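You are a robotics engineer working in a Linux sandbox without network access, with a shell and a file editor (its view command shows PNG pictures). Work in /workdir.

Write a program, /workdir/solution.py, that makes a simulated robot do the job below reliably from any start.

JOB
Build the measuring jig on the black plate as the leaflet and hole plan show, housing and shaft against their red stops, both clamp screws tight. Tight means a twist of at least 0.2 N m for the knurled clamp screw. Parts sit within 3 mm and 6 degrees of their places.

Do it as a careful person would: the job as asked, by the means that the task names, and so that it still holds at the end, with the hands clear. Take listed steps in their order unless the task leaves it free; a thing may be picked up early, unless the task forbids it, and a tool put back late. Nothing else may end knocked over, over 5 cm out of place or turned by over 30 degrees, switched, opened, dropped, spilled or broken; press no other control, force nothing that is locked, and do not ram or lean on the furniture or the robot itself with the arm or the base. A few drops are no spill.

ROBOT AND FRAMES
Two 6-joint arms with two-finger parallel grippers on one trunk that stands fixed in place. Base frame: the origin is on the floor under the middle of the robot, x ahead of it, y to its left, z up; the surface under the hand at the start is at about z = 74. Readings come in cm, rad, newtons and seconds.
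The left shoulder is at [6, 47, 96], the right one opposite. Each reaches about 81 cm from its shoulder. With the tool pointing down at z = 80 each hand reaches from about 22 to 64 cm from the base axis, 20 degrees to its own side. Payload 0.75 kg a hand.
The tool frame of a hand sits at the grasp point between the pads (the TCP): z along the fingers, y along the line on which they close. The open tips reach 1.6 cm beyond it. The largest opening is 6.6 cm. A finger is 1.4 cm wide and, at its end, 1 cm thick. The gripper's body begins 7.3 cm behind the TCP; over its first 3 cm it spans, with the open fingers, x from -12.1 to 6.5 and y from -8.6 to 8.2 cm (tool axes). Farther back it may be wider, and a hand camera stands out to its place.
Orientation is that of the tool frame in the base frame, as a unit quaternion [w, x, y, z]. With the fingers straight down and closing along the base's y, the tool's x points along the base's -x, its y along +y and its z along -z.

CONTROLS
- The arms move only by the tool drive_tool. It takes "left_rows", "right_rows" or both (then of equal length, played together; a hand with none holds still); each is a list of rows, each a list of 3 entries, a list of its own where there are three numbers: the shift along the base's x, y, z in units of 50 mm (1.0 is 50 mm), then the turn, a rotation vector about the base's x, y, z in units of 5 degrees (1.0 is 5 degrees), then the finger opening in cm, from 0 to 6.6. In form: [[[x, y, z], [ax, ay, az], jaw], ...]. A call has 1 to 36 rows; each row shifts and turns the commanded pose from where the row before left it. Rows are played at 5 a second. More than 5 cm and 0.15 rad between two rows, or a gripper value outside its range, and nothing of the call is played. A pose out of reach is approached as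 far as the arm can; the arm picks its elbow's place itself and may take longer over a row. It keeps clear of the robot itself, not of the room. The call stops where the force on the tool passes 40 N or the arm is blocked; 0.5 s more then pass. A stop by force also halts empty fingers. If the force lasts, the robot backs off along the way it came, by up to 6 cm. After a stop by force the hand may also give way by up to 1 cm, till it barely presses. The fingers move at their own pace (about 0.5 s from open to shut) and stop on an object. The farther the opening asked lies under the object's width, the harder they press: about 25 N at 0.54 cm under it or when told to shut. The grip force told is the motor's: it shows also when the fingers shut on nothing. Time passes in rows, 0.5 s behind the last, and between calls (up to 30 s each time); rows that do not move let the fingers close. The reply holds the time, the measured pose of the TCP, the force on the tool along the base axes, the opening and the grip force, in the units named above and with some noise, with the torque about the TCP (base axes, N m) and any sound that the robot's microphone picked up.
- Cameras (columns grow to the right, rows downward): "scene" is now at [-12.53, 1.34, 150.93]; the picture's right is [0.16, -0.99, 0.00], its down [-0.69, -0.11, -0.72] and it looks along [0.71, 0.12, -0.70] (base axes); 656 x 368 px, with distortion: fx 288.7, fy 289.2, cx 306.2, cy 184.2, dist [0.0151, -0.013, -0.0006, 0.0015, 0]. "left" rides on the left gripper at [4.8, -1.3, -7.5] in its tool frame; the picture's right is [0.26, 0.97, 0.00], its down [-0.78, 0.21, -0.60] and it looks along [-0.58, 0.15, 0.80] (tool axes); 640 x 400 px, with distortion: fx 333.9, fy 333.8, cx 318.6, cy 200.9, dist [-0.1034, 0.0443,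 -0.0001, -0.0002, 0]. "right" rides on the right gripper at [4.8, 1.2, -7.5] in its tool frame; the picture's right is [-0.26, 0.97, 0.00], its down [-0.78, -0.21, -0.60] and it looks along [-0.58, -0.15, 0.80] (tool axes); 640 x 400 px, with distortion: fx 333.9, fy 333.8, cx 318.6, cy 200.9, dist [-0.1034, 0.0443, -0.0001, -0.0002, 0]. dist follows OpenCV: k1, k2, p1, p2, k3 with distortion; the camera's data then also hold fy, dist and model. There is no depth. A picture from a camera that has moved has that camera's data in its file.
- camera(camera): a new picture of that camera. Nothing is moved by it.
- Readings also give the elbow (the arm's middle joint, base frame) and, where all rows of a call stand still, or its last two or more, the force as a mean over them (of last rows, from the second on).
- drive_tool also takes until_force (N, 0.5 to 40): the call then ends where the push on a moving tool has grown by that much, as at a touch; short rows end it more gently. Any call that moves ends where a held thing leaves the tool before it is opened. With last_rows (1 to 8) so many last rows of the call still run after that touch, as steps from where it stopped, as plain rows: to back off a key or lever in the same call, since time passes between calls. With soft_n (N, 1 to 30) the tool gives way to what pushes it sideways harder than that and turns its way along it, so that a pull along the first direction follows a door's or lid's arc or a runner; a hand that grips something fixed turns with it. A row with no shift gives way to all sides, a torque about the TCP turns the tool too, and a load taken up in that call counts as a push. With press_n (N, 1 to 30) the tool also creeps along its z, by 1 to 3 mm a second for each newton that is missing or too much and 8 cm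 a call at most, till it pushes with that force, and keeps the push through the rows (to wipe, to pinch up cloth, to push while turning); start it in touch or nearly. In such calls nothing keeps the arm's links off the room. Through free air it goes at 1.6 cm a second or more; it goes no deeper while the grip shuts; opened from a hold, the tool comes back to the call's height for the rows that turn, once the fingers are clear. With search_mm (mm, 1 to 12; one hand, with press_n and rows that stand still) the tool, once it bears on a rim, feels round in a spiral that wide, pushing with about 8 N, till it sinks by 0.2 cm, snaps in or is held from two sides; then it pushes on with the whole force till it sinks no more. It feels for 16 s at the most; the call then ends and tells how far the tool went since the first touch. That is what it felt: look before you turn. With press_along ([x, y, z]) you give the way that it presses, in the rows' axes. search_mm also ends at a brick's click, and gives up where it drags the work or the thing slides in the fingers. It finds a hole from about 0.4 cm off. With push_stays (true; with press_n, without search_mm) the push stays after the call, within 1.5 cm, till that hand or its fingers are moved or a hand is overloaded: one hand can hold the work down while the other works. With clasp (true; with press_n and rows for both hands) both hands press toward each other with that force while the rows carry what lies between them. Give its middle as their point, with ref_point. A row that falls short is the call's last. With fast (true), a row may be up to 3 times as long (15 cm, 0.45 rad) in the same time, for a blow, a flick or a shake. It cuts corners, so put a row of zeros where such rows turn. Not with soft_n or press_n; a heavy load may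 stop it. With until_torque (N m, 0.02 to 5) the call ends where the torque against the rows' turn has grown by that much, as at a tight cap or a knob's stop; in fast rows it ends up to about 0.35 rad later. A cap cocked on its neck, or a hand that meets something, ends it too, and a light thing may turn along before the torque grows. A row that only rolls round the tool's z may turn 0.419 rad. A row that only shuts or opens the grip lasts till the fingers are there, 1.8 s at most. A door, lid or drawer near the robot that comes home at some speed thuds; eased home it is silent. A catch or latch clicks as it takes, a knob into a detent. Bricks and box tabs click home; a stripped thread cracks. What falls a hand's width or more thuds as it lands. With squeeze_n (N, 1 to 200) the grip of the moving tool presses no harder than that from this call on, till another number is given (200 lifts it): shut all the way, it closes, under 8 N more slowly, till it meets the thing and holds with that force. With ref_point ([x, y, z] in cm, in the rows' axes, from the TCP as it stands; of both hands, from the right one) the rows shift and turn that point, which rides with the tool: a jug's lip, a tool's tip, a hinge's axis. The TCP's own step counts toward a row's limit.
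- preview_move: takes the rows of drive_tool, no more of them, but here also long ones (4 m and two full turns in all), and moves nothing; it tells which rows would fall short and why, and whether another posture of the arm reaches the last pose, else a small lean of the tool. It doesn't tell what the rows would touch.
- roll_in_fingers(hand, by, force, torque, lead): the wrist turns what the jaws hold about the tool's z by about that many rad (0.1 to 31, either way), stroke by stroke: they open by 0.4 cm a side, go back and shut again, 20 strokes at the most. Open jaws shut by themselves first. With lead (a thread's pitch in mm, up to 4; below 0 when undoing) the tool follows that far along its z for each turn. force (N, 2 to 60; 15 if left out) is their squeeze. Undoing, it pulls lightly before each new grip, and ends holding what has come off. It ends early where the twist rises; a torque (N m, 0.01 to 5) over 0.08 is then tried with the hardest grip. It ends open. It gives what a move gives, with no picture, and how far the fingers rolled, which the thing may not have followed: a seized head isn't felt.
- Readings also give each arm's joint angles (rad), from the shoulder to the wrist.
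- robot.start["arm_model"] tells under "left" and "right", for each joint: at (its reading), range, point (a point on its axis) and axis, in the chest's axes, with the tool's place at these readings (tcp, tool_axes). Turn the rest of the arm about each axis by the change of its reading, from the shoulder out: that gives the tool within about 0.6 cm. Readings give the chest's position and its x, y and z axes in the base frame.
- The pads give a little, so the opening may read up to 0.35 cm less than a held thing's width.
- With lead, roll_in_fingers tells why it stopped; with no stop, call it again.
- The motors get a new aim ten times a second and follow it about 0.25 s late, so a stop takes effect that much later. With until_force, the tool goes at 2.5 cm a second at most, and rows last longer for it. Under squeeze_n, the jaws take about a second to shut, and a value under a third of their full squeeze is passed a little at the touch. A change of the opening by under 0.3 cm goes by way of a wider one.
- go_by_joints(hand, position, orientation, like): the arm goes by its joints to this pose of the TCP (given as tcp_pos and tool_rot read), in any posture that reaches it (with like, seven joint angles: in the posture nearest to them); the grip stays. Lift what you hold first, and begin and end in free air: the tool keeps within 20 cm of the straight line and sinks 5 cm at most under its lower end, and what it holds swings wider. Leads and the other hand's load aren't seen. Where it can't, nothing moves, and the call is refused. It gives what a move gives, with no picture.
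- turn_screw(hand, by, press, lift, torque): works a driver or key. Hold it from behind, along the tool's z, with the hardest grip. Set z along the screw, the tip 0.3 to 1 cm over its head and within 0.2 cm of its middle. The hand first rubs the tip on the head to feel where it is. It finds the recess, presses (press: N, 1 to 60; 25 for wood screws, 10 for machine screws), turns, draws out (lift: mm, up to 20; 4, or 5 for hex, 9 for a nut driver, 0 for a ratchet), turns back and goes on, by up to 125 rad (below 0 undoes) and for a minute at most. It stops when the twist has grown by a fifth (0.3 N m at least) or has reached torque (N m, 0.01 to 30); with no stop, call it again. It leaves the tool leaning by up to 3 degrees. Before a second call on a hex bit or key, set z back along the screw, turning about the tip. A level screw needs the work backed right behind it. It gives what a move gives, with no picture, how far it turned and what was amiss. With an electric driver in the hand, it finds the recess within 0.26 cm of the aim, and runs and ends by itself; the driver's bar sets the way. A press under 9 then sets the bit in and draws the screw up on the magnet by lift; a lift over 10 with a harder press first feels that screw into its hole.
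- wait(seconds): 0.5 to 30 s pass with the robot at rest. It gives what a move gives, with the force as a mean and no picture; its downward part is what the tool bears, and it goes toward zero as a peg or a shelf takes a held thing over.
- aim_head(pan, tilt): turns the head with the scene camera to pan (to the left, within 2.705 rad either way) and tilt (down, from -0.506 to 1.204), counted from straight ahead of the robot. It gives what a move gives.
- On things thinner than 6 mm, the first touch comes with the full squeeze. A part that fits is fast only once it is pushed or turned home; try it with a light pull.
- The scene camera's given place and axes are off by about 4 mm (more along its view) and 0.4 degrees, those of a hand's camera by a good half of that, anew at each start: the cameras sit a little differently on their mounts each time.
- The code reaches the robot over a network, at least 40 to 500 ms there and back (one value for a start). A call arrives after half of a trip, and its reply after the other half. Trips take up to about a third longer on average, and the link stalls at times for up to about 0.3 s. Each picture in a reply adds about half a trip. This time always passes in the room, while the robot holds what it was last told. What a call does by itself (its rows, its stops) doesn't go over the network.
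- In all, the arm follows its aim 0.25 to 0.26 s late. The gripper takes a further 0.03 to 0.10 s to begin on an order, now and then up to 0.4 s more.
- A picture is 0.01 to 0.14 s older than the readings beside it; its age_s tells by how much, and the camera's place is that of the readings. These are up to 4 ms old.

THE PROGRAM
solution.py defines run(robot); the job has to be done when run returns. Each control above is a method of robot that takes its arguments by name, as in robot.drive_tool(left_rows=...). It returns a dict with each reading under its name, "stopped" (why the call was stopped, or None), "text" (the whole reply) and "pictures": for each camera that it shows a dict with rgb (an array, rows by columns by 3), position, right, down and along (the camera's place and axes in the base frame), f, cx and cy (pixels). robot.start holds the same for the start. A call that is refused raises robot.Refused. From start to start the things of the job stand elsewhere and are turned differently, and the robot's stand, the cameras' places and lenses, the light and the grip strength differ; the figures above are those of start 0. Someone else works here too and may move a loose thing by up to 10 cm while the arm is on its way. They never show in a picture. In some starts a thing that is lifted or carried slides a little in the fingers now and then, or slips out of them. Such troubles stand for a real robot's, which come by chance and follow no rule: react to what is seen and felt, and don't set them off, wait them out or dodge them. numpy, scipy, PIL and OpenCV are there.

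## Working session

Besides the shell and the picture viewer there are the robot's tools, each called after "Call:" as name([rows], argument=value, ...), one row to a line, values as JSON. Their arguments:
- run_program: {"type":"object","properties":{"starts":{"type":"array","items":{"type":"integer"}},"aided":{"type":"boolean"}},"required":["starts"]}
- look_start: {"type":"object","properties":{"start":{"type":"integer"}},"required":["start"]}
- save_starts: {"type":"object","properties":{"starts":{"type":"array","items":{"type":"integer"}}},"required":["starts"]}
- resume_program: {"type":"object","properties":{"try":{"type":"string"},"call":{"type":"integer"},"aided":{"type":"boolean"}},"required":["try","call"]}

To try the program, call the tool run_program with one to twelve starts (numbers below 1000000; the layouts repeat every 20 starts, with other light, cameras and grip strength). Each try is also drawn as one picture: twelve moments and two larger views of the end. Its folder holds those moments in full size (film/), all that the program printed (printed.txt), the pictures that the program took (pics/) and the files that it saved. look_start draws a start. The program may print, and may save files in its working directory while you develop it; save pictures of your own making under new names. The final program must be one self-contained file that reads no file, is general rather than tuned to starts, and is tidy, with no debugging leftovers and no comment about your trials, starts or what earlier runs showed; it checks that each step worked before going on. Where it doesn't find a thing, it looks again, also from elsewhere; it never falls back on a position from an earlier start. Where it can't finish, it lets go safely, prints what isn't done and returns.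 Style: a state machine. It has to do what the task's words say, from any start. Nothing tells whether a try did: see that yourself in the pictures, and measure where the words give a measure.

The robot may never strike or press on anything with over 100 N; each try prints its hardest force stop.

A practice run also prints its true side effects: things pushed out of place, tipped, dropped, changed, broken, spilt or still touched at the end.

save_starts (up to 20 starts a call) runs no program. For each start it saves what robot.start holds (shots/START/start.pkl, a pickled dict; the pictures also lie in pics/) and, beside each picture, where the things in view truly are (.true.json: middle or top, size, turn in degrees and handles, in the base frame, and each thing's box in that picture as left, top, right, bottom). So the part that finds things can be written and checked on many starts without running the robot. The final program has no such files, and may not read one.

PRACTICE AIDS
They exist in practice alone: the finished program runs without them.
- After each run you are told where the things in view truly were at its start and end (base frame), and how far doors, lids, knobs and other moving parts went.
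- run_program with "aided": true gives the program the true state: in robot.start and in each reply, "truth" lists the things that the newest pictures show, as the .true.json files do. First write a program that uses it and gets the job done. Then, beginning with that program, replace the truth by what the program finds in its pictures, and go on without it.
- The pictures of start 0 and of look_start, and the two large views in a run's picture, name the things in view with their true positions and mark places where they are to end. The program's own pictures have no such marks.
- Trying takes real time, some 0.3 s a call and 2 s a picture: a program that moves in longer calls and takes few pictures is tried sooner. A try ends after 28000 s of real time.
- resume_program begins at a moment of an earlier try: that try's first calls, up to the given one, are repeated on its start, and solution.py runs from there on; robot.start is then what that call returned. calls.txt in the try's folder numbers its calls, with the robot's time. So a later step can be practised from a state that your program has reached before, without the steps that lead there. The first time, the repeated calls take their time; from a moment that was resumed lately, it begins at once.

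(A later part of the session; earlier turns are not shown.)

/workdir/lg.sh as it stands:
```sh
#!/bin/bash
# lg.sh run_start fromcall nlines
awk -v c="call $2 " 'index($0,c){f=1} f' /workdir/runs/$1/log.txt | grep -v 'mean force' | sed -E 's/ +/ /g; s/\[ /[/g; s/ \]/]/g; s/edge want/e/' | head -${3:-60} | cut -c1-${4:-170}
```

```bash
cd /workdir; for s in 11 16; do echo == $s; grep -E 'shove\]|pushed|confirm.*\] \[.*[0-9]|inspect (stop|housing)' runs/016_start$s/log.txt | sed -E 's/ +/ /g; s/\[ /[/g; s/ \]/]/g; s/call [0-9]+ pic.*cpu [0-9]+//' | tail -n +8 | head -50 | cut -c1-130; done
```

```text
== 11
 inspect stop pin C2 False 0.89 30.4 [0.22 0.03 -0.17 -0. -0.27 -0.] []
 inspect stop pin A3 False 0.87 32.1 [0.05 -0.01 -0.18 0.11 0. 0.] []
 inspect stop pin A9 False 0.90 18.6 [0.1 -0.07 -0.07 -0.02 -0.16 0.] []
[shove]  shaft [0.28 -11.96 2.98] > the vees left cost 0.1 lean 0c w2.4
 pushed [-0.51]
 confirm 0.93 21.2 [-0.18 0.18 -0.04 -0. 0.13 0.37] [0.18]
 inspect stop pin A5 False 0.91 32.0 [0.01 0. -0.05 -0.02 0.11 -0.] []
 inspect stop pin C2 False 0.91 32.5 [0.02 0.06 -0.08 0.03 0.18 0.] []
 inspect stop pin A3 False 0.89 32.6 [-0.07 0.02 -0.02 0.19 0.19 0.] []
 inspect stop pin A9 False 0.88 28.0 [0.02 -0.09 -0.02 -0.14 0.18 -0.] []
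 pushed [-0.33 -0.34 -0.72]
 confirm 0.92 30.0 [1.69 1.77 0.01 0.25 -0.13 -0.45] [-1.79 -1.31 -1.99]
 inspect stop pin A5 False 0.83 23.0 [-0.26 0.12 0.44 0.28 3.01 -0.] []
 inspect stop pin C2 False 0.83 19.4 [0.06 -0.23 1.31 -2.89 -0.17 0.] []
 inspect stop pin A3 False 0.80 22.9 [-0.25 0.08 0.52 0.45 2.7 0.] []
 inspect stop pin A9 False 0.88 25.8 [0.05 -0.07 -0.03 -0.01 -0.04 -0.] []
[shove]  housing [2.25 3.18 3.37] > the rests left cost 0.1 lean 0d w3.5
 pushed [-0.68 -0.57 -0.28]
 confirm 0.88 32.6 [2.03 1.83 0.06 0.1 -0.04 0.02] [-2.01 -2.04 -1.8]
 inspect stop pin A5 False 0.75 20.9 [-0.15 0.07 0.78 -0.35 2.4 0.] []
 inspect stop pin C2 False 0.87 21.1 [0.09 -0.1 0.59 -3.12 -0.5 -0.] []
 inspect stop pin A3 False 0.72 19.3 [-0.14 0.04 1.2 -0.19 2.27 0.] []
 inspect stop pin A9 False 0.93 28.0 [0.06 -0.06 0. -0.09 -0.03 0.] []
[shove]  housing [2.31 3.19 3.41] > the rests left cost 0.1 lean 0c w3.5
 pushed [-0.51 -0.4 -0.29]
 confirm 0.89 33.6 [2.08 1.9 0.09 0.11 -0.14 -0.] [-2.06 -2.06 -1.88]
 inspect stop pin A5 False 0.63 13.4 [-0.08 -0.07 -2.5 -1.15 1.23 -0.] []
 inspect stop pin C2 False 0.75 23.6 [0.03 0. 0.77 -2.34 0.1 0.] []
 inspect stop pin A3 False 0.77 21.5 [-0.36 0.08 0.59 -0.19 3.54 0.] []
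 inspect stop pin A9 False 0.92 27.7 [0.06 -0.07 0.03 -0.13 0.02 -0.] []
[shove]  housing [2.31 3.19 3.41] > the rests left cost 0.1 lean 0d w3.5
 pushed [-0.3 -0.28 -0.69]
 confirm 0.90 32.8 [2.19 1.88 0.06 0.08 -0.1 -0.01] [-2.18 -2.16 -1.87]
 inspect stop pin A5 False 0.55 20.1 [-0.27 0.09 -1.15 -0.58 2.01 0.] []
 inspect stop pin C2 False 0.84 19.1 [0.04 -0.2 0.74 -2.75 -0.11 0.] []
 inspect stop pin A3 False 0.55 21.7 [-0.16 0.14 0.67 0.34 2.1 0.] []
 inspect stop pin A9 False 0.88 28.2 [0.05 -0.04 0. -0. -0. -0.] []
[shove]  housing [2.32 3.19 3.41] > the rests left cost 0.1 lean 0c w3.5
 pushed [-0.3 -0.32 -0.62]
 confirm 0.89 33.0 [1.94 1.86 0.09 0.18 -0.11 0.09] [-1.9 -2. -1.79]
 inspect stop pin A5 False 0.81 25.6 [-0.27 0.02 0.46 -0.21 3.44 -0.] []
 inspect stop pin C2 False 0.83 22.1 [-0.19 -0.27 0.35 -3.31 0.53 0.] []
 inspect stop pin A3 False 0.79 25.8 [-0.37 -0.01 0.48 0.07 3.52 -0.] []
 inspect stop pin A9 False 0.87 27.9 [0.03 -0.08 0.08 -0.15 0.15 -0.] []
[shove]  housing [2.3 3.19 3.4] > the rests left cost 0.1 lean 0d w3.5
 pushed [-0.46 -0.45 -0.35]
 confirm 0.89 32.9 [1.86 1.81 0.07 0.14 -0.07 0.09] [-1.82 -1.92 -1.74]
 inspect stop pin A5 False 0.73 19.3 [-0.16 0.08 1.05 -0.61 2.54 0.] []
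 inspect stop pin C2 False 0.87 20.9 [0.08 -0.15 0.83 -3.33 -0.07 -0.] []
 inspect stop pin A3 False 0.66 16.8 [0.04 0.01 1.74 -0.21 1.13 0.] []
== 16
 inspect stop pin A3 False 0.87 29.1 [0.26 0.15 -0.13 0.44 -0.43 -0.] []
 inspect stop pin C2 False 0.88 30.2 [0.1 0.22 0.02 0.72 0.02 -0.] []
 inspect stop pin A9 False 0.86 23.5 [0.12 0.08 -0.06 0.39 -0.08 0.] []
[shove]  shaft [0.25 -11.97 2.86] > the vees right cost 0.1 lean 0d w2.4
 pushed [-1.24]
 confirm 0.90 21.2 [-0.1 0.18 -0.09 0. -0.31 -0.11] [0.09]
 inspect stop pin A5 False 0.91 25.4 [0.08 0.03 -0.03 0.18 -0.2 -0.] []
 inspect stop pin A3 False 0.88 30.3 [0.25 0.16 -0.01 0.49 -0.45 0.] []
 inspect stop pin C2 False 0.86 29.9 [0.09 0.23 -0.07 0.76 0.02 0.] []
 inspect stop pin A9 False 0.89 17.3 [0.07 -0.04 0.06 0.08 -0.14 -0.] []
 pushed [-1.05 -0.42 -1.18]
 confirm 0.86 39.9 [-0.28 0.17 -0.16 0.19 -0.17 -0.39] [0.19 0.6 -0.35]
 inspect stop pin A5 False 0.82 23.5 [-0.02 0.05 -0.05 0.2 -0.02 0.] []
 inspect stop pin A3 False 0.82 20.2 [-0.02 0.01 -0.17 0.21 0.24 -0.] []
 inspect stop pin C2 False 0.86 17.2 [0.04 0.05 -0.19 0.09 0.25 -0.] []
 inspect stop pin A9 False 0.88 24.0 [0.11 0.01 -0.07 0.21 -0.11 0.] []
[shove]  housing [2.06 3.02 3.32] > the rests left cost 0.0 lean 0d w3.5
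 pushed [-0.33 -0.5 -0.52]
 confirm 0.73 31.3 [1.8 1.08 0.02 0.36 -0.4 0.22] [-1.69 -1.92 -0.9]
 inspect stop pin A5 False 0.82 19.7 [-0.2 0.1 0.84 0.23 3.44 -0.] []
 inspect stop pin A3 False 0.55 15.9 [0.04 0.05 1.26 -0.3 1.36 0.] []
 inspect stop pin C2 False 0.88 23.2 [0.2 -0.07 0.26 -1.6 -0.47 -0.] []
 inspect stop pin A9 False 0.88 17.7 [0.11 -0.15 0.14 -0.36 -0.23 0.] []
[shove]  housing [2.24 2.99 3.22] > the rests left cost 0.0 lean 0d w3.5
 pushed [-0.45 -0.37 -0.44]
 confirm 0.85 40.5 [2.17 0.11 -0.07 0.27 -0.33 -0.12] [-2.16 -2.03 -0.14]
 inspect stop pin A5 False 0.75 19.9 [-0.05 0.05 1.19 0.34 2.61 0.] []
 inspect stop pin A3 False 0.36 11.9 [0.12 0.06 0.04 0.17 0.08 -0.] []
 inspect stop pin C2 False 0.83 22.7 [0.03 0.22 -0.01 0.24 -0.1 -0.] []
 inspect stop pin A9 False 0.94 15.6 [0.22 -0.07 0.25 -0.09 -0.47 -0.] []
 pushed [1.45 6.9 -1.33]
 confirm 0.83 30.0 [-3.01 2.93 -0.07 0.27 -0.25 5.58] [4.27 -1.6 -0.47]
 inspect stop pin A5 False 0.76 21.4 [0.02 0.02 1.02 -0.01 2.19 -0.] []
 inspect stop pin A3 False 0.89 22.6 [-0.07 0.17 -0.19 0.49 0.03 -0.] []
 inspect stop pin C2 False 0.90 17.2 [0. 0.03 -0.09 -0. -0.06 0.] []
 inspect stop pin A9 False 0.89 23.1 [0.04 -0.15 -0.11 -0.11 -0.04 0.] []
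[shove]  housing [1.95 3.22 3.36] > the rests left cost 0.0 lean 0d w3.5
 pushed [0. 0.1 -0.98]
 confirm 0.73 31.6 [2.03 1.52 0.02 0.33 -0.37 0.12] [-1.95 -2.07 -1.41]
 inspect stop pin A5 False 0.85 19.8 [-0.29 0.12 0.82 0.18 3.96 0.] []
 inspect stop pin A3 False 0.53 15.4 [-0.22 0.07 2.49 0.04 2.35 -0.] []
 inspect stop pin C2 False 0.83 20.1 [-0.03 -0.18 0.22 -2.58 0.39 -0.] []
 inspect stop pin A9 False 0.92 16.6 [0.1 -0.07 0. -0.05 -0.21 0.] []
[shove]  housing [2.26 3.04 3.21] > the rests left cost 0.0 lean 0c w3.5
 pushed [-0.35 -0.39 -1.14]
 confirm 0.87 36.0 [1.65 1.56 -0.19 0.49 0.02 0.17] [-1.6 -1.79 -1.4]
 inspect stop pin A5 False 0.86 20.6 [-0.15 -0.02 0.73 0.17 3.32 0.] []
 inspect stop pin A3 False 0.85 18.7 [-0.18 0.05 0.44 0.12 2.77 -0.] []
 inspect stop pin C2 False 0.82 22.9 [0.07 -0.13 0.33 -3.36 -0.32 -0.] []
 inspect stop pin A9 False 0.94 12.7 [0.21 -0.12 0.41 -0.15 -0.52 0.] []
```

```bash
cd /workdir; grep -vE '^    edge|along|trim|inspect ' runs/016_start8/log.txt | sed -E 's/ +/ /g; s/\[ /[/g; s/ \]/]/g' | cut -c1-190 | head -90
```

```text
[prepare] call 0 pic 0 sim 0 real 0 cpu 2 
[survey] call 39 pic 11 sim 89 real 107 cpu 14 
search 0 20 [] []
[choose] call 75 pic 22 sim 180 real 275 cpu 42 
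[fetch] call 75 pic 22 sim 180 real 278 cpu 45 rest post [-16.34 7.27 -0.41] > B3 left cost 0.3 lean 1d w1.8
 locate ['0.81', '0.85', '0.84'] [0.57 -0.61 0.13 -0.51 -0.59 0.] [-16.29 7.21 -0.8]
 locate ['0.84', '0.88', '0.88'] [-0.14 0.05 0.22 0. 0. -0.] [-16.3 7.22 -0.78]
 locate ['0.86', '0.90', '0.90'] [0.06 0.04 -0.01 0. -0. -0.] [-16.3 7.22 -0.78]
 grip [-0.12 0. 0.24 -0. 0.44 -0.] 1.68 1.8
 truth [-16.3 7.3 -0.4] yaw 79.0 tilt 0 est-true [0.01 -0.78 0.2]
[put] call 88 pic 25 sim 235 real 330 cpu 46 lean 0c
 in hand 0.87 0.87 11.0 [0.25 0.56 0.49 -0.04 -0.13 0.] 1.68
 pressed 0.13 [0.05 -1.18 1.26 -0.01 0.3 -0.13]
 confirm 0.88 12.0 [0.03 -0.01 0.06 0.31 -0.17 0.] []
 truth [3. 6. 0.4] yaw -57.0 tilt 0 est-true [0.02 -0.03 0.06]
[choose] call 104 pic 27 sim 266 real 373 cpu 46 
[fetch] call 104 pic 27 sim 266 real 375 cpu 48 rest post [-14.9 38.69 -0.4] > B5 left cost 0.8 lean 11c w1.8
 locate ['0.86', '0.89', '0.89'] [0.21 -0.49 0.24 -0.27 -0.05 -0.] [-14.88 38.65 -0.78]
 locate ['0.87', '0.89', '0.90'] [0.05 0.05 -0.09 0.01 0. 0.] [-14.87 38.65 -0.79]
 locate ['0.88', '0.90', '0.90'] [-0.04 0.12 0.1 0. -0. -0.] [-14.88 38.66 -0.78]
 grip [-0.71 0. -0.2 -0. 0.36 -0.] 1.66 1.8
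 truth [-14.9 38.7 -0.4] yaw 9.0 tilt 0 est-true [0.23 -0.38 0.2]
[put] call 116 pic 30 sim 289 real 398 cpu 48 lean 11c
 in hand 0.84 0.84 10.7 [0.08 0.77 -0.16 0.01 0.69 -0.01] 1.65
 pressed 0.01 [0.53 -0.85 0.11 0.31 0.44 0.02]
 confirm 0.90 12.2 [-0. 0.01 0.52 0.23 0.1 -0.] []
 truth [3. 0. 0.4] yaw 106.0 tilt 0 est-true [0. -0. 0.52]
[choose] call 133 pic 32 sim 321 real 440 cpu 49 
[fetch] call 133 pic 32 sim 321 real 441 cpu 50 rest post [16.7 23.01 -0.35] > C4 left cost 0.7 lean 12c w1.8
 locate ['0.00', '0.04', '0.04'] [-0.03 -0.05 -0. -0.77 0.43 -0.] [16.7 23.01 -0.75]
 locate ['0.00', '0.00', '0.17', '0.15', '0.04', '0.21'] [22.75 -12.72 0.78 -0.77 0.43 0.] [18.98 21.74 -0.67]
SETBACK the rest post is not where it was
 truth [14.1 31.1 -0.4] yaw -96.0 tilt 180 est-true [26. -80.95 0.47]
[recover] call 137 pic 33 sim 330 real 451 cpu 50 
[choose] call 137 pic 33 sim 330 real 451 cpu 50 
[search] call 137 pic 33 sim 330 real 451 cpu 50 
search 0 2 [] []
[choose] call 144 pic 35 sim 351 real 473 cpu 52 
[inspect] call 144 pic 35 sim 351 real 473 cpu 52 
[choose] call 153 pic 38 sim 376 real 499 cpu 52 
[sweep] call 153 pic 38 sim 376 real 504 cpu 56 rest post [14.04 31.13 -0.34] [-1.37 -1.85 0.]
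 truth [14.1 31.1 -0.4] yaw -96.0 tilt 180 est-true [-7.46 -8.99 0.58]
[choose] call 160 pic 38 sim 397 real 521 cpu 56 
[search] call 160 pic 38 sim 397 real 521 cpu 56 
search 0 2 [] []
[choose] call 167 pic 40 sim 419 real 542 cpu 57 
[sweep] call 167 pic 40 sim 419 real 549 cpu 63 rest post [13.12 30.1 -0.33] [1.86 1.35 0.]
 truth [13.1 30.1 -0.4] yaw -98.0 tilt 180 est-true [9.52 6.71 0.69]
[choose] call 174 pic 40 sim 442 real 567 cpu 63 
[search] call 174 pic 40 sim 442 real 567 cpu 63 
search 0 2 [] []
[choose] call 181 pic 42 sim 465 real 590 cpu 65 
[sweep] call 181 pic 42 sim 465 real 592 cpu 67 rest post [13.54 31.35 -0.34] [3.73 2.85 0.]
 truth [13.5 31.3 -0.4] yaw -88.0 tilt 180 est-true [19.11 14.73 0.57]
[choose] call 188 pic 42 sim 486 real 611 cpu 67 
[search] call 188 pic 42 sim 486 real 611 cpu 67 
search 0 2 [] []
[choose] call 196 pic 44 sim 510 real 636 cpu 68 
[fetch] call 196 pic 44 sim 510 real 646 cpu 77 heel post [12.18 39.28 0.52] > E5 left cost 6.7 lean 1d w1.6
 locate ['0.86', '0.90', '0.90'] [0.15 -0. -0.1 -0.52 0.02 -0.] [12.19 39.29 -0.79]
 locate ['0.89', '0.94', '0.93'] [-0.09 -0.15 -0.08 -0.01 -0.01 0.] [12.19 39.28 -0.8]
 locate ['0.89', '0.93', '0.93'] [-0.01 -0.06 0.07 -0.02 -0. -0.] [12.18 39.27 -0.79]
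 grip [-1.04 0. -0.93 -0. 0.14 0.] 1.45 1.6
 truth [12.2 39.2 0.5] yaw -116.0 tilt 0 est-true [-0.16 0.74 0.06]
[put] call 209 pic 47 sim 542 real 677 cpu 77 lean 0c
 in hand 0.82 0.82 9.6 [-0.22 0.72 -0.06 -0.13 0.03 -0.01] 1.45
 pressed -0.05 [0.78 -0.39 -0.48 0.54 0.46 -0.06]
 locate ['0.84', '0.88', '0.89'] [-0.66 0.31 0.44 -0.54 -0.48 -0.] [-5.99 -0.01 0.02]
 truth [-6. 0. 1.3] yaw -38.0 tilt 0 est-true [0.12 -0.09 0.16]
[choose] call 229 pic 49 sim 578 real 724 cpu 78 
[sweep] call 229 pic 49 sim 578 real 751 cpu 104 rest post [14.84 33.8 -0.32] [-1.93 -1.24 0.]
 truth [14.8 33.8 -0.4] yaw -65.0 tilt 180 est-true [-9.29 -6.18 0.85]
[choose] call 239 pic 49 sim 628 real 792 cpu 104 
[search] call 239 pic 49 sim 628 real 792 cpu 104 
search 0 2 [] []
[choose] call 246 pic 51 sim 650 real 818 cpu 106 
[sweep] call 246 pic 51 sim 650 real 844 cpu 132 rest post [13.61 32.88 -0.32] [0.01 -2.3 0.]
 truth [13.6 32.9 -0.4] yaw -65.0 tilt 180 est-true [0.1 -11.74 0.85]
[choose] call 254 pic 51 sim 697 real 875 cpu 132 
[search] call 254 pic 51 sim 697 real 875 cpu 132 
search 0 2 [] []
[choose] call 261 pic 53 sim 718 real 893 cpu 134 
[sweep] call 261 pic 53 sim 718 real 915 cpu 155 rest post [13.29 31.21 -0.32] [-0.34 -4.69 0.]
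 truth [13.3 31.2 -0.4] yaw -72.0 tilt 180 est-true [-1.81 -23.35 0.81]
[choose] call 268 pic 53 sim 759 real 939 cpu 155 
[search] call 268 pic 53 sim 759 real 939 cpu 155 
search 0 2 [] []
[choose] call 275 pic 55 sim 778 real 955 cpu 156 
SETBACK no way to bring a rest post to C4
[recover] call 275 pic 55 sim 778 real 964 cpu 165 
```

View /workdir/runs/016_start8/film.png

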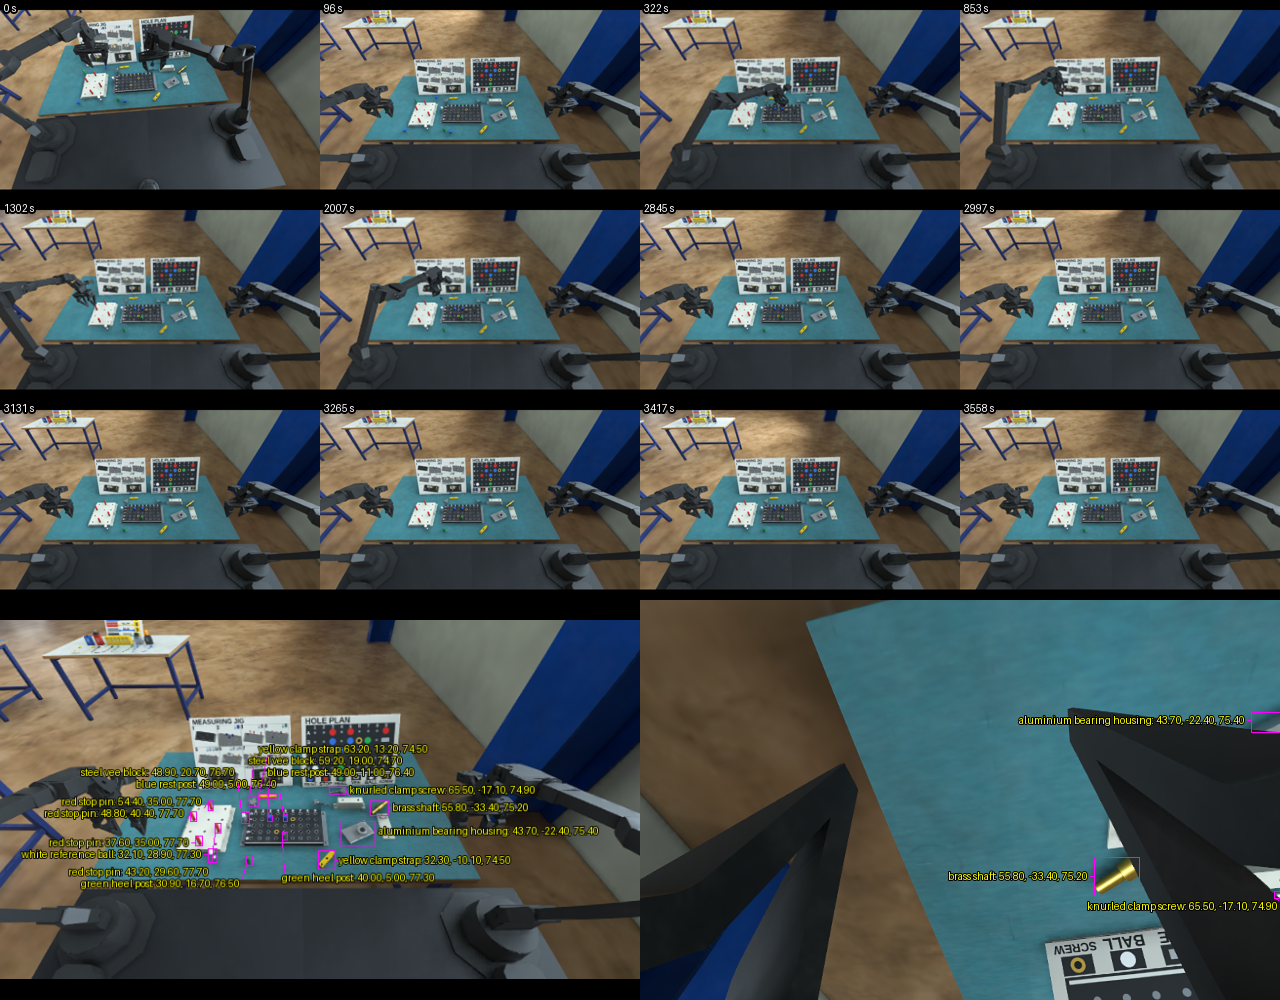

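```bash
cd /workdir; grep -vE '^    edge|along|trim|inspect |^\[(choose|search|recover)|^search 0' runs/016_start8/log.txt | sed -E 's/ +/ /g; s/\[ /[/g; s/ \]/]/g; s/pic [0-9]+ sim/sim/' | cut -c1-190 | tail -n +62 | grep -B12 -A14 '!!' | head -50
```

```text
 
[sweep] call 630 sim 2072 real 2516 cpu 575 rest post [17.55 18.76 -0.36] [-1.02 -2.06 0.]
 
[sweep] call 645 sim 2135 real 2590 cpu 599 rest post [16.9 17.31 -0.34] [-1.17 -1.98 0.]
 truth [16.9 17.3 -0.4] yaw 169.0 tilt 180 est-true [-5.82 -9.79 0.61]
[sweep] call 659 sim 2191 real 2662 cpu 621 rest post [16.18 15.86 -0.35] [3.44 0.62 0.]
 truth [16.2 15.8 -0.4] yaw 168.0 tilt 180 est-true [17.02 3.74 0.51]
[sweep] call 673 sim 2249 real 2743 cpu 647 rest post [17.83 14.76 -0.41] [-2.29 0.2 0.]
 truth [17.8 14.8 -0.4] yaw 161.0 tilt 180 est-true [-11.16 0.62 -0.09]
[sweep] call 692 sim 2317 real 2830 cpu 673 rest post [17.73 14.79 -0.36] [1.61 1.65 0.]
 truth [17.7 14.8 -0.4] yaw 161.0 tilt 180 est-true [8.29 8.09 0.36]
[sweep] call 706 sim 2374 real 2902 cpu 694 rest post [18.2 16.54 -0.42] [2.82 2.07 0.]
 !! 715 stopped in row 2 (left hand): the force on the tool passed its limit at 40 N (the readings are from after the stop); the commanded pose is now the measured one {'stopped in row 2 (le
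SETBACK the left arm was stopped: stopped in row 2 (left hand): the force on the tool passed its limit at 40 N (the readings are from after the stop); the commanded pose is now the measured 
 truth [18.2 16.5 -0.4] yaw 168.0 tilt 180 est-true [0.05 0.39 -0.21]
[inspect] call 715 sim 2414 real 2936 cpu 695 
[sweep] call 727 sim 2442 real 2993 cpu 720 rest post [18.2 16.54 -0.42] [3.79 2.78 0.]
 truth [18.5 16.4 -0.4] yaw 169.0 tilt 180 est-true [16.01 15.28 -0.21]
[sweep] call 744 sim 2508 real 3073 cpu 745 rest post [20.28 16.32 -0.31] [1.31 1.89 0.]
 truth [20.3 16.3 -0.4] yaw 156.0 tilt 180 est-true [6.31 9.61 0.88]
[sweep] call 759 sim 2568 real 3150 cpu 773 rest post [21.2 18.11 -0.41] [-0.57 -4.67 0.]
 truth [21.2 18.1 -0.4] yaw 162.0 tilt 180 est-true [-2.87 -23.24 -0.14]
[sweep] call 777 sim 2638 real 3240 cpu 797 rest post [20.12 14.44 -0.4] [1.79 1.45 0.]
 truth [20.1 14.4 -0.4] yaw 151.0 tilt 180 est-true [9.15 7.64 0.02]
[sweep] call 796 sim 2707 real 3322 cpu 816 rest post [21.81 13.93 -0.52] [0.38 -3.48 0.]
 truth [21.9 14. -0.4] yaw 140.0 tilt 180 est-true [1.01 -18.11 -1.21]
search 1 4 ['rest post'] []
```

```bash
cd /workdir; cat > sb.sh <<'E'
#!/bin/bash
# sb.sh run_start pattern before after
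grep -vE '^    edge|along|inspect |^\[(choose|recover)' /workdir/runs/$1/log.txt | sed -E 's/ +/ /g; s/\[ /[/g; s/ \]/]/g; s/ real [0-9]+ cpu [0-9]+//' | cut -c1-200 | grep -B${3:-8} -A${4:-4} -m${5:-1} -E "$2"
E
chmod +x sb.sh; echo ---0; ./sb.sh 016_start0 'SETBACK.*left the tool' 9 6; echo ---1; ./sb.sh 016_start1 'SETBACK' 9 3; echo ---18; ./sb.sh 016_start18 'SETBACK.*(shifted|reach)' 6 3 2
```

```text
---0
 screw 0.97 [-3. 3.01 4.34] expected 4.35 0.11746383797189097
 stroke 2.51 2.51 twist 0.03 [0.11, 0.18, 0.03] [7.8, -8.8, 4.8] [1.44 -1.03 1.11 -0.04 -0.35 0.01]
 stroke 2.47 2.48 twist -0.01 [-0.13, -0.22, -0.01] [6.0, -6.7, -2.0] [2.47 -2.88 -0.67 -0.13 -0.82 -0.13]
 stroke 2.47 2.47 twist 0.03 [0.07, 0.21, 0.03] [12.5, -10.6, 0.6] [2.46 -2.55 -0.02 0.02 -0.76 -0.39]
 trim 5 [0.16 -0.12 -0.12 0.01 -0.01 0.01]
 screw 0.96 [-3. 3.01 4.19] expected 4.19 0.09552573526036884
 stroke 2.5 2.44 twist 0.02 [-0.07, -0.1, 0.02] [14.0, -15.4, -0.7] [2.74 -2.68 -1.01 -0.12 -0.83 -0.27]
 stroke 2.47 2.47 twist 0.21 [0.06, 0.15, 0.21] [1.6, -0.4, 2.8] [-0.83 1.82 0.22 0.89 0.2 0.64]
 !! 1120 stopped in row 10 (left hand): the held thing left the tool; the commanded pose is now the measured one {'stopped in row 10 (left hand)': 'the held thing left the tool; the commanded pose is 
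SETBACK the left arm was stopped: stopped in row 10 (left hand): the held thing left the tool; the commanded pose is now the measured one
[inspect] call 1120 pic 158 sim 2039 
 trim 9 [-0.26 -0.8 0.28 0.03 0.03 0.02]
 trim 14 [0.1 0.81 -0.2 0.14 0.02 -0.13]
 trim 14 [-0.06 -0.45 0.09 0.03 -0.01 -0.03]
[tighten] call 1132 pic 161 sim 2070 
 arc left 150.0 0.0 -1.2246467991473532e-16
---1
 truth [0.4 -12. 3.] yaw -90.0 tilt 11 est-true [0.58 -0.23 -0.11]
[fetch] call 637 pic 106 sim 1105 housing [-12.07 -24.22 -0.61] > the rests left cost 3.6 lean 39c w3.5
 locate ['0.83', '0.87', '0.87'] [-0.51 -2.06 -0.41 -0.13 -0.11 0.16] [-11.66 -22.91 -2.05]
 locate ['0.84', '0.88', '0.88'] [-0. -0.33 -0.03 0.01 -0.01 0.03] [-11.66 -22.95 -2.05]
 locate ['0.84', '0.88', '0.88'] [-0.13 0.16 0.21 -0.04 -0.09 0.] [-11.67 -22.93 -2.03]
 grip [-1.1 -0. -0.51 -0. -0.21 0.] 3.52 3.5
 truth [-12.2 -24.3 -0.6] yaw -73.0 tilt 0 est-true [0.62 -1.42 -0.32]
[put] call 654 pic 109 sim 1135 lean 40c
 !! 655 stopped in row 8 (left hand): the arm was blocked; the commanded pose is now the measured one {'stopped in row 8 (left hand)': 'the arm was blocked; the commanded pose is now the measured one'
SETBACK the left arm was stopped: stopped in row 8 (left hand): the arm was blocked; the commanded pose is now the measured one
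 truth [-12.2 -24.3 -0.6] yaw -73.0 tilt 0 est-true [0.62 -1.42 -0.32]
 no rings 26
 in hand 0.84 0.84 23.7 [-0.12 -0.54 0.15 -0.11 -0.49 0.12] 3.52
---18
 pressed 0.03 [0.04 -0.73 0.33 0.61 0.5 0.24]
 trim 13 [-0.31 0.31 -0.18 0.01 0.02 -0.03]
 confirm 0.88 12.0 [-0.03 -0.04 0.41 -0.03 0.13 0.] []
 truth [3. 6. 0.4] yaw -109.0 tilt 0 est-true [-0.03 -0.04 0.41]
[fetch] call 104 pic 27 sim 236 rest post [5.78 20.68 -0.97] > B5 left cost 3.7 lean 41c w1.8
 locate ['0.62', '0.66', '0.67'] [-3.56 -0.81 0.88 4.36 -0.18 15.09] [5.55 20.98 -0.91]
SETBACK the rest post has shifted
 truth [5.6 20.6 -0.7] yaw -125.0 tilt 107 est-true [-0.67 -0.17 -2.15]
[inspect] call 108 pic 28 sim 247 
 trim 35 [-0.34 -0.02 0.24 0.06 -0.03 0.03]
 trim 27 [0.68 -0.85 0.24 -0.03 0.04 0.03]
 trim 25 [0.1 0.46 -0.41 -0.05 -0.01 -0.05]
[fetch] call 118 pic 31 sim 268 rest post [5.53 20.58 -0.91] > B5 left cost 5.4 lean 34d w1.8
 locate ['0.71', '0.65', '0.67'] [0.5 0.92 -0.06 3.23 -0.14 1.56] [5.6 21.07 -0.92]
 locate ['0.80', '0.22', '0.67'] [-0.16 -0.43 0.9 3.82 -0.1 0.79] [5.58 21.03 -0.83]
 !! 130 None {'left hand out of reach, approached as far as the arm can': 'row 1 (row 1: joint 2 at its end (1 is at the shoulder); short by 0.3 cm and 0.0 rad)'}
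SETBACK the left arm was stopped: out of reach
 truth [5.6 20.6 -0.7] yaw -125.0 tilt 107 est-true [-0.16 0.35 -1.79]
[inspect] call 130 pic 33 sim 290 
 trim 33 [-0.24 -0.06 0.35 0.05 -0.03 0.03]
```

```bash
cd /workdir; echo ---11; ./sb.sh 016_start11 'SETBACK.*does not go' 22 12; echo ---14; ./sb.sh 016_start14 'SETBACK.*no way' 6 34 1; echo ---16;  ./sb.sh 016_start16 'SETBACK.*left the tool' 5 8 2
```

```text
---11
 truth [15.3 3.7 0.1] yaw 79.0 tilt 0 est-true [0.84 -0.03 -0.43]
[put] call 405 pic 77 sim 742 lean 0c
 trim 5 [0.16 0.56 -0.14 -0.04 -0. 0.03]
 in hand 0.90 0.90 14.2 [0.2 0.88 0.12 0.05 0.11 0.17] 2.72
 missed
 trim 4 [-0.16 0.03 -0.17 -0.03 -0. -0.02]
 in hand 0.93 0.93 14.2 [-0.02 -0.01 -0.02 0.01 -0.07 0.05] 2.72
 missed
 trim 4 [0.11 0.05 0.14 0.01 -0.02 -0.01]
 in hand 0.91 0.91 14.2 [0.02 -0.01 -0. 0.04 -0.01 0.03] 2.72
 missed
 trim 4 [-0.06 -0.01 -0. 0. -0.01 0.]
 in hand 0.91 0.91 15.8 [0. 0.01 -0.01 0. -0.02 0.02] 2.72
 missed
 trim 4 [0.08 0.01 -0.01 -0. 0.01 0.]
 in hand 0.90 0.90 15.8 [0.01 -0.01 0. 0.02 0.05 -0.01] 2.72
 missed
 trim 4 [-0.17 0. 0.15 -0.01 0.01 0.01]
 in hand 0.90 0.90 15.8 [-0. 0.01 -0.01 -0.03 0.01 0.] 2.72
 missed
 trim 4 [0.02 -0.08 -0.15 -0.01 -0.01 0.]
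 in hand 0.91 0.91 15.8 [-0. -0.01 -0.01 0.01 -0. -0.02] 2.72
SETBACK the vee block does not go in at B9
 truth [3.1 -11.8 2.4] yaw -90.0 tilt 1 est-true [0.18 -0.08 -0.01]
 trim 7 [0.24 0.27 -0.62 -0.05 0.02 -0.02]
 in hand 0.89 0.89 14.2 [-0.14 -0.21 0.03 -0.06 -0.06 -0.2] 2.72
 laid -0.10 [1.05 -0.78 -0.96 -0.07 0. -0.27]
 trim 11 [-0.08 0.23 -0.05 -0.03 -0.01 0.]
 locate ['0.29', '0.89', '0.89'] [-0.28 0.52 0.15 0.09 0.1 0.22] [-14.9 -9.05 -0.86]
[inspect] call 492 pic 86 sim 882 
 trim 28 [-0.14 -0.13 0.41 0.1 0.04 0.05]
 trim 28 [-0.12 -0.07 0.19 0.01 -0.04 -0.02]
 trim 23 [-0.09 0.13 -0.26 -0.07 -0. -0.01]
[fetch] call 503 pic 89 sim 908 vee block [-12.11 33.04 0.09] > B9 left cost 0.8 lean 11d w2.8
 locate ['0.89', '0.94', '0.94'] [0.06 0.84 -0.21 0.93 0.5 0.56] [-12.09 33.11 -0.83]
---14
 confirm 0.94 20.7 [0.62 -1.44 0.02 -0.19 0.05 -3.6] []
 truth [-3. 2.9 3.7] yaw 176.0 tilt 0 est-true [0.63 -0.42 0.02]
[inspect] call 794 pic 139 sim 1554 
 trim 15 [0.03 -0.27 0.01 -0.16 0. -0.06]
 trim 16 [-0.26 0.48 -0.63 0.05 -0.07 0.03]
 trim 15 [0.57 0.37 -0.46 0.09 -0.11 0.06]
SETBACK no way to bring a clamp screw to B6
[search] call 804 pic 142 sim 1578 
search 0 2 [] []
[fetch] call 812 pic 144 sim 1619 clamp screw [20.1 -31.33 -1.23] > the mat right cost 12.3 lean 26d w2.6
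 locate ['0.76'] [-0.56 -0.88 -0.31 -0.68 0.31 0.22] [20.7 -30.16 -1.01]
 locate ['0.79', '0.36'] [-0.04 0.02 -0.1 -0.07 0.06 -0.1] [20.69 -30.16 -1.02]
 locate ['0.80'] [-0.03 0.08 0.61 0.36 -0.18 0.] [20.69 -30.15 -0.96]
 grip [-0.71 0. -1.96 0. 0.59 0.] 2.5 2.6
 
[put] call 833 pic 147 sim 1658 lean 20d
 no rings 11
 in hand 0.77 0.77 20.1 [-0.28 0.28 -0.15 -0.29 -1.37 1.19] 2.49
 laid -0.10 [1.82 0.35 -1.16 -0.68 1.04 -0.17]
 no rings 14
 locate ['0.73'] [-0.48 1.07 0.04 -0.17 -0.08 0.72] [-5.63 -29.53 -0.99]
 
[fetch] call 847 pic 149 sim 1685 clamp screw [-6.87 -28.83 -1.21] > B6 right cost 3.2 lean 42d w2.6
 locate ['0.75'] [-0.56 0.1 -0.29 -0.27 -0.51 -0.11] [-5.69 -29.52 -1.02]
 locate ['0.78', '0.59'] [0.17 0.03 -0.02 -0.07 -0.12 0.] [-5.67 -29.51 -1.02]
 locate ['0.81'] [0.18 -0.1 0.12 -0.14 -0.24 0.02] [-5.65 -29.52 -1.01]
 grip [-0.77 -0. 0.76 -0. -0.32 -0.] 2.47 2.6
 
[put] call 862 pic 152 sim 1714 lean 40c
 no rings 17
 in hand 0.81 0.81 16.1 [-0.1 0.05 -0.18 0.23 -0.17 -0.21] 2.47
 strap 0.95 3.1 [0.78 -0.79 -0.01 -0. 0.01 -0.54]
 missed
 no rings 16
 in hand 0.73 0.73 16.0 [0.14 0.01 0.09 0.12 0.4 -0.11] 2.47
 strap 0.85 3.4 [1.14 -1.34 -0.01 -0.01 0. -1.61]
 missed
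 no rings 16
 in hand 0.65 0.81 15.8 [-0.12 0.31 -1.93 -0.03 6.53 0.02] 2.47
 strap 0.91 3.6 [0.28 -0.89 -0.01 -0. 0.01 -0.12]
 missed
---16
 locate ['0.94', '0.98', '0.98'] [-0.21 -0.02 0.57 -0. 0. -0.02] [6.9 -48.58 -1.04]
 grip [0.39 -0. -0.86 -0. 0.17 0.] 2.32 2.4
 truth [6.9 -48.6 -0.8] yaw -56.0 tilt 0 est-true [-0.02 0.18 -2.38]
[put] call 572 pic 101 sim 991 lean 0c
 !! 574 stopped in row 2 (right hand): the held thing left the tool; the commanded pose is now the measured one {'stopped in row 2 (right hand)': 'the held thing left the tool; the commanded pose is n
SETBACK the right arm was stopped: stopped in row 2 (right hand): the held thing left the tool; the commanded pose is now the measured one
 truth [6.9 -48.6 -0.8] yaw -56.0 tilt 0 est-true [-0.02 0.18 -2.38]
[search] call 575 pic 101 sim 996 
search 0 2 [] []
[inspect] call 582 pic 103 sim 1013 
 trim 23 [-0.04 0.09 0.18 0.03 0.04 0.03]
 trim 28 [-0.06 -0.31 0.04 0. -0.07 -0.04]
 trim 21 [-0.01 0.36 -0.3 -0.02 -0.01 0.03]
[fetch] call 591 pic 106 sim 1030 shaft [11.33 -48.12 -1.03] > the vees right cost 0.5 lean 0c w2.4
--
 locate ['0.81', '0.86', '0.86'] [-0.05 -0.1 0.18 0.01 0.07 0.] [-14.15 -6.04 -2.1]
 grip [0.45 -0. -0.06 -0. -0.38 0.] 3.55 3.5
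 truth [-13.3 -4.8 -0.6] yaw 90.0 tilt 0 est-true [0.47 0.6 -1.02]
[put] call 1373 pic 274 sim 2335 lean 0c
 !! 1374 stopped in row 3 (left hand): the held thing left the tool; the commanded pose is now the measured one {'stopped in row 3 (left hand)': 'the held thing left the tool; the commanded pose is no
SETBACK the left arm was stopped: stopped in row 3 (left hand): the held thing left the tool; the commanded pose is now the measured one
 truth [-13.3 -4.8 -0.6] yaw 90.0 tilt 0 est-true [0.47 0.6 -1.02]
[search] call 1375 pic 274 sim 2338 
search 0 2 [] []
[inspect] call 1383 pic 276 sim 2355 
 trim 22 [0.03 0.03 0.34 0.04 -0.02 0.01]
 trim 26 [0.14 0.2 -0.18 0.06 0.1 -0.02]
 trim 28 [0.25 -0.12 0.07 -0.01 0.02 0.07]
[fetch] call 1392 pic 279 sim 2373 housing [-13.46 -4.32 -0.72] > the rests left cost 0.1 lean 0d w3.5
```

```bash
cd /workdir; ./lg.sh 016_start11 405 62 140 | grep -v '^ e ' | head -40; ./lg.sh 016_start11 405 16 150
```

```text
[put] call 405 pic 77 sim 742 real 1033 cpu 102 lean 0c
 trim 5 [0.16 0.56 -0.14 -0.04 -0. 0.03]
 in hand 0.90 0.90 14.2 [0.2 0.88 0.12 0.05 0.11 0.17] 2.72
 along -0.12 at -0.00 -0.00 h -0.02
 along -0.12 at 0.02 0.08 h -0.02
 along -0.03 at 0.03 0.09 h -0.02
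 along 0.06 at 0.09 0.10 h -0.03
 along 0.15 at 0.17 0.09 h -0.05
 along 0.24 at 0.40 0.18 h -0.03
 missed
 trim 4 [-0.16 0.03 -0.17 -0.03 -0. -0.02]
 in hand 0.93 0.93 14.2 [-0.02 -0.01 -0.02 0.01 -0.07 0.05] 2.72
 along -0.22 at -0.24 0.19 h -0.02
 along -0.22 at -0.17 0.20 h -0.04
 along -0.13 at -0.15 0.21 h -0.05
 along -0.04 at -0.03 0.20 h -0.05
 along 0.05 at 0.07 0.19 h -0.07
 along 0.14 at 0.09 0.18 h -0.05
 along 0.23 at 0.12 0.18 h -0.06
 missed
 trim 4 [0.11 0.05 0.14 0.01 -0.02 -0.01]
 in hand 0.91 0.91 14.2 [0.02 -0.01 -0. 0.04 -0.01 0.03] 2.72
 along -0.12 at -0.16 0.09 h 0.09
 along -0.12 at -0.12 0.19 h -0.02
 along -0.12 at -0.03 0.19 h -0.04
 along -0.03 at -0.02 0.19 h -0.04
 along 0.06 at 0.15 0.19 h -0.04
 along 0.15 at 0.17 0.18 h -0.04
 along 0.24 at 0.20 0.17 h -0.04
 missed
 trim 4 [-0.06 -0.01 -0. 0. -0.01 0.]
 in hand 0.91 0.91 15.8 [0. 0.01 -0.01 0. -0.02 0.02] 2.72
[put] call 405 pic 77 sim 742 real 1033 cpu 102 lean 0c
 trim 5 [0.16 0.56 -0.14 -0.04 -0. 0.03]
 in hand 0.90 0.90 14.2 [0.2 0.88 0.12 0.05 0.11 0.17] 2.72
 e [-3.29 -0.65 -7.91] left [0.82 -0.48 1.48 -0.66 -0.6 0.25] F [-8.2, 8.8, 1.4] dq [0.66 -2.86 0.16 -0.46 -1.53 -2.37] True 0.0
 e [0.82 -0.48 -3.] left [-0.81 0.88 -1.27 -0.43 -0.48 -0.2] F [-9.2, 8.3, 0.9] dq [-0.2 -1.2 6.94 0.71 -4.37 3.43] False 0.01
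 along -0.12 at -0.00 -0.00 h -0.02
 e [-0.81 0.88 -3.] left [-1.58 0.41 -3. -0.44 -0.51 0.37] F [-2.8, 1.3, 5.6] dq [-2.08 4.52 2.04 1.13 -1.13 -9.4] False 0.01
 along -0.12 at 0.02 0.08 h -0.02
 e [-0.95 -0.24 -3.4] left [-1.06 -0.15 -3.4 -0.44 -0.5 0.14] F [-5.1, 4.7, 5.7] dq [-1.54 5.86 0.85 -0.21 -3.63 -2.81] False 0.01
 along -0.03 at 0.03 0.09 h -0.02
 e [-0.44 -0.79 -3.8] left [-0.89 -0.5 -3.69 -0.32 -0.39 0.03] F [-3.2, 2.1, 8.6] dq [-1.96 7.43 -1.17 0.27 -3.49 -2.04] False 0.01
 along 0.06 at 0.09 0.10 h -0.03
 e [-0.27 -1.15 -4.2] left [-0.79 -0.48 -3.97 -0.09 -0.28 -0.07] F [-3.2, 3.2, 8.4] dq [-2.52 7.99 -1.25 2.05 -4.03 -1.68] False 0.01
 along 0.15 at 0.17 0.09 h -0.05
 e [-0.17 -1.13 -4.2] left [-2.34 -0.11 -4.4 0.14 0.05 0.27] F [-6.5, 4.5, 6.2] dq [-3.47 5.78 4.59 0.46 -5.27 -8.12] False 0.01
 along 0.24 at 0.40 0.18 h -0.03
```

```bash
cd /workdir; ./lg.sh 016_start14 862 330 140 | grep -vE '^ e |inspect' | head -120 | awk '/along/{printf "%s|%s,%s h%s; ", $2,$4,$5,$7; next} {print}'
```

```text
[put] call 862 pic 152 sim 1714 real 2256 cpu 164 lean 40c
 no rings 17
 in hand 0.81 0.81 16.1 [-0.1 0.05 -0.18 0.23 -0.17 -0.21] 2.47
 strap 0.95 3.1 [0.78 -0.79 -0.01 -0. 0.01 -0.54]
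-0.12|-0.04,-0.02 h0.20; -0.03|0.09,-0.09 h0.17; 0.06|0.23,0.02 h0.17; 0.15|0.28,0.01 h0.17; 0.24|0.43,0.02 h0.16;  missed
 no rings 16
 in hand 0.73 0.73 16.0 [0.14 0.01 0.09 0.12 0.4 -0.11] 2.47
 strap 0.85 3.4 [1.14 -1.34 -0.01 -0.01 0. -1.61]
-0.22|-0.14,-0.12 h0.16; -0.22|-0.11,-0.05 h0.15; -0.13|0.08,0.07 h0.12; -0.04|0.01,0.06 h0.13; 0.05|0.31,0.14 h0.09;  missed
 no rings 16
 in hand 0.65 0.81 15.8 [-0.12 0.31 -1.93 -0.03 6.53 0.02] 2.47
 strap 0.91 3.6 [0.28 -0.89 -0.01 -0. 0.01 -0.12]
-0.12|-0.03,-0.05 h0.27; -0.12|-0.04,-0.01 h0.26; -0.03|0.19,-0.04 h0.27; 0.06|0.15,0.00 h0.26; 0.15|0.26,-0.06 h0.28; 0.24|0.29,-0.05 h0.27;  missed
 no rings 17
 in hand 0.83 0.83 15.9 [0.01 0.02 -0.06 0.01 0.19 -0.01] 2.47
 strap 0.91 2.2 [1.08 1.61 0.03 0.06 0.02 -1.59]
-0.30|-0.29,-0.02 h-0.65;  pressed 0.26 [0.02 -0.41 2.61 -1.03 0.23 -0.6]
 no rings 17
 confirm 0.87 10.7 [-0.28 0.64 0.15 0.58 0. 0.] []
 
[choose] call 911 pic 157 sim 1788 real 2476 cpu 165 
[tighten] call 911 pic 157 sim 1788 real 2476 cpu 165 
 arc left 120.0 33.750000000000014 -0.5555702330196023
 no rings 17
 screw 0.89 [2.98 -2.97 4.84] expected 4.82 0.4712644305802822
 stroke 2.49 2.48 twist -0.03 [0.01, -0.27, 0.14] [-13.3, 8.8, 1.7] [0.83 0.36 -1.88 -0.29 -0.6 -0.32]
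 stroke 2.5 2.5 twist 0.17 [-0.1, -0.02, 0.2] [-12.6, 7.6, 1.7] [0.74 0.38 -1.13 -0.25 -0.93 0.03]
 stroke 2.48 2.48 twist 0.14 [-0.19, -0.05, 0.2] [-12.6, 7.2, -0.1] [0.91 1.21 -2.24 -0.07 -0.8 -0.02]
 no rings 16
 screw 0.89 [2.98 -2.99 4.74] expected 4.72 0.45461647142592176
 stroke 2.45 2.45 twist 0.13 [-0.2, -0.03, 0.18] [-13.4, 7.4, 1.1] [0.89 0.8 -2.08 -0.1 -0.87 -0.26]
 stroke 2.51 2.51 twist -0.01 [-0.11, -0.24, 0.16] [-13.2, 8.8, 3.7] [0.98 0.88 -0.86 -0.31 -0.76 -0.28]
 stroke 2.48 2.48 twist 0.04 [-0.17, -0.18, 0.19] [-12.9, 7.5, 4.9] [0.37 -0.68 1.78 -0.43 -0.88 -0.49]
 no rings 16
 screw 0.88 [2.98 -2.99 4.61] expected 4.62 0.5325782820687908
 stroke 2.49 2.5 twist 0.12 [-0.12, -0.09, 0.2] [-13.1, 7.2, 5.8] [0.42 -0.78 1.99 -0.63 -0.99 -0.38]
 stroke 2.48 2.5 twist 0.17 [-0.05, 0.05, 0.14] [-14.4, 9.4, 5.3] [0.56 -0.95 2.43 -0.45 -1.03 0.14]
 stroke 2.51 2.51 twist 0.05 [-0.08, -0.19, 0.18] [-12.7, 9.4, 2.3] [1.01 0.93 -1.43 -0.02 -1.04 -0.46]
 no rings 16
 screw 0.87 [2.97 -2.99 4.5] expected 4.48 0.6607631393925114
 stroke 2.47 2.47 twist -0.02 [0.02, -0.05, 0.01] [-7.1, 3.2, 2.0] [0.51 0.3 -1.04 -0.19 -1.03 -0.54]
 stroke 2.49 2.48 twist 0.12 [-0.22, 0.0, 0.15] [-13.1, 8.4, 2.7] [0.83 0.83 -1.01 -0.16 -0.87 0.]
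 stroke 2.48 2.48 twist 0.15 [-0.18, -0.04, 0.2] [-11.1, 7.6, 0.5] [0.95 1.16 -1.7 0.08 -1.01 -0.05]
 no rings 16
 screw 0.87 [2.98 -2.97 4.38] expected 4.37 0.4535777261014143
 stroke 2.49 2.5 twist 0.22 [-0.03, 0.03, 0.21] [-12.7, 7.8, 2.9] [0.73 0.53 -0.32 -0.16 -0.87 0.]
 stroke 2.45 2.45 twist 0.22 [-0.17, 0.07, 0.2] [-14.2, 9.8, 6.6] [0.62 -0.32 1.4 -0.34 -0.91 -0.23]
 stroke 2.47 2.46 twist 0.20 [-0.01, 0.06, 0.16] [-11.9, 8.6, 5.2] [0.7 0.43 -1.21 -0.28 -0.74 -0.19]
 no rings 16
 screw 0.87 [2.98 -2.98 4.26] expected 4.25 0.3787466048324062
 stroke 2.51 2.51 twist -0.01 [-0.16, -0.19, 0.14] [-15.6, 11.5, 5.7] [0.69 0.01 -0.89 -0.36 -0.62 -0.14]
 stroke 2.5 2.5 twist 0.33 [-0.1, -0.12, 0.42] [-13.6, 9.3, 4.5] [0.78 0.24 -1.27 -0.28 -0.19 0.75]
 no rings 16
 screw 0.85 [2.99 -2.98 4.19] expected 4.18 0.47848748617779663
 stroke 2.47 2.47 twist 0.31 [-0.15, -0.13, 0.42] [-13.1, 8.3, 2.1] [0.91 0.66 -1.19 -0.14 -0.49 0.42]
 no rings 16
 screw 0.89 [2.98 -2.98 4.18] expected 4.15 0.5032926492030273
[choose] call 1049 pic 165 sim 2118 real 2940 cpu 170 
 trim 14 [0.2 -0.42 -0.17 0.11 0.2 -0.1]
 trim 15 [-0.93 0.34 -0.26 -0.02 0.14 -0.38]
 trim 19 [0.51 0.23 -0.98 -0.05 -0.05 -0.04]
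[choose] call 1059 pic 168 sim 2144 real 2974 cpu 172 
[fetch] call 1059 pic 168 sim 2144 real 2975 cpu 173 clamp screw [23.95 -29.52 -1.18] > D4 right cost 2.7 lean 40d w2.6
 locate ['0.09'] [4.17 -9.89 -0.2 0.82 0.43 4.7] [23.47 -31.6 -0.94]
 locate ['0.11', '0.03', '0.22', '0.16'] [10.66 -15.71 0.05 0.29 2. 9.6] [24.12 -32.19 -0.92]
SETBACK the clamp screw is not where it was
 
[recover] call 1063 pic 169 sim 2158 real 2990 cpu 173 
[choose] call 1063 pic 169 sim 2158 real 2990 cpu 173 
[search] call 1063 pic 169 sim 2158 real 2990 cpu 173 
search 0 2 [] []
[choose] call 1071 pic 171 sim 2180 real 3013 cpu 174 
 trim 18 [-0.24 -0.05 0.06 -0.07 -0.05 -0.01]
 trim 15 [0.33 0.41 -0.19 0.04 0.11 -0.08]
 trim 13 [0.2 -0.32 -0.09 -0.01 0.12 -0.]
[choose] call 1081 pic 174 sim 2205 real 3040 cpu 176 
[fetch] call 1081 pic 174 sim 2205 real 3041 cpu 177 clamp screw [25.55 -30.8 -1.15] > the mat right cost 13.7 lean 29c w2.6
 locate ['0.78'] [-0.35 -0.48 -0.11 0.75 -0.17 0.17] [25.16 -32.21 -0.9]
 locate ['0.80', '0.56'] [0.15 0.03 -0.17 -0.12 -0.04 -0.43] [25.17 -32.21 -0.92]
 locate ['0.83'] [0.12 0.14 -0.14 0.6 -0.12 0.22] [25.19 -32.19 -0.93]
 grip [-1.73 0. -0.2 -0. 0.73 0.] 2.47 2.6
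 
[put] call 1103 pic 177 sim 2245 real 3087 cpu 178 lean 2d
 no rings 7
 in hand 0.77 0.77 14.7 [-0.12 0.47 0.3 -0. -0.54 -0.17] 2.47
 laid -0.06 [1.68 -0.01 -0.39 -0.27 -0.95 -0.16]
 no rings 9
 locate ['0.32'] [-2.97 -0.43 0.25 -0.57 -0.58 -1.26] [0.59 -57.29 -0.91]
 locate ['0.78', '0.28', '0.22', '0.07'] [-11.16 -4.16 -0.84 1.59 -1.03 -9.61] [-0.23 -57.66 -1.02]
 
[choose] call 1118 pic 179 sim 2269 real 3121 cpu 179 
[fetch] call 1118 pic 179 sim 2269 real 3122 cpu 179 clamp screw [-0.71 -56.32 -1.24] > D4 right cost 3.0 lean 42d w2.6
 locate ['0.71'] [-0.25 1.06 0.29 -0.42 -0.28 -0.76] [-0.26 -57.55 -0.99]
 locate ['0.72', '0.25'] [-0.08 -0.12 0.2 -0.04 -0.01 0.02] [-0.27 -57.56 -0.97]
 locate ['0.74'] [0.03 -0.02 0.04 -0.1 -0.03 0.04] [-0.26 -57.57 -0.97]
 grip [-1.73 -0. -0.29 -0. -0.45 0.] 2.49 2.6
 
[put] call 1133 pic 182 sim 2294 real 3152 cpu 180 lean 40c
 trim 2 [0.21 -0.04 -0.26 -0.01 0. -0.01]
 in hand 0.80 0.80 16.2 [-0.12 0.18 0.06 1.02 0.08 -0.81] 2.49
 strap 0.94 4.7 [-0.38 -1.58 -0.01 0.05 0.04 -2.4]
-0.12|-0.06,-0.02 h0.17; -0.03|-0.13,-0.14 h-0.50; 
```

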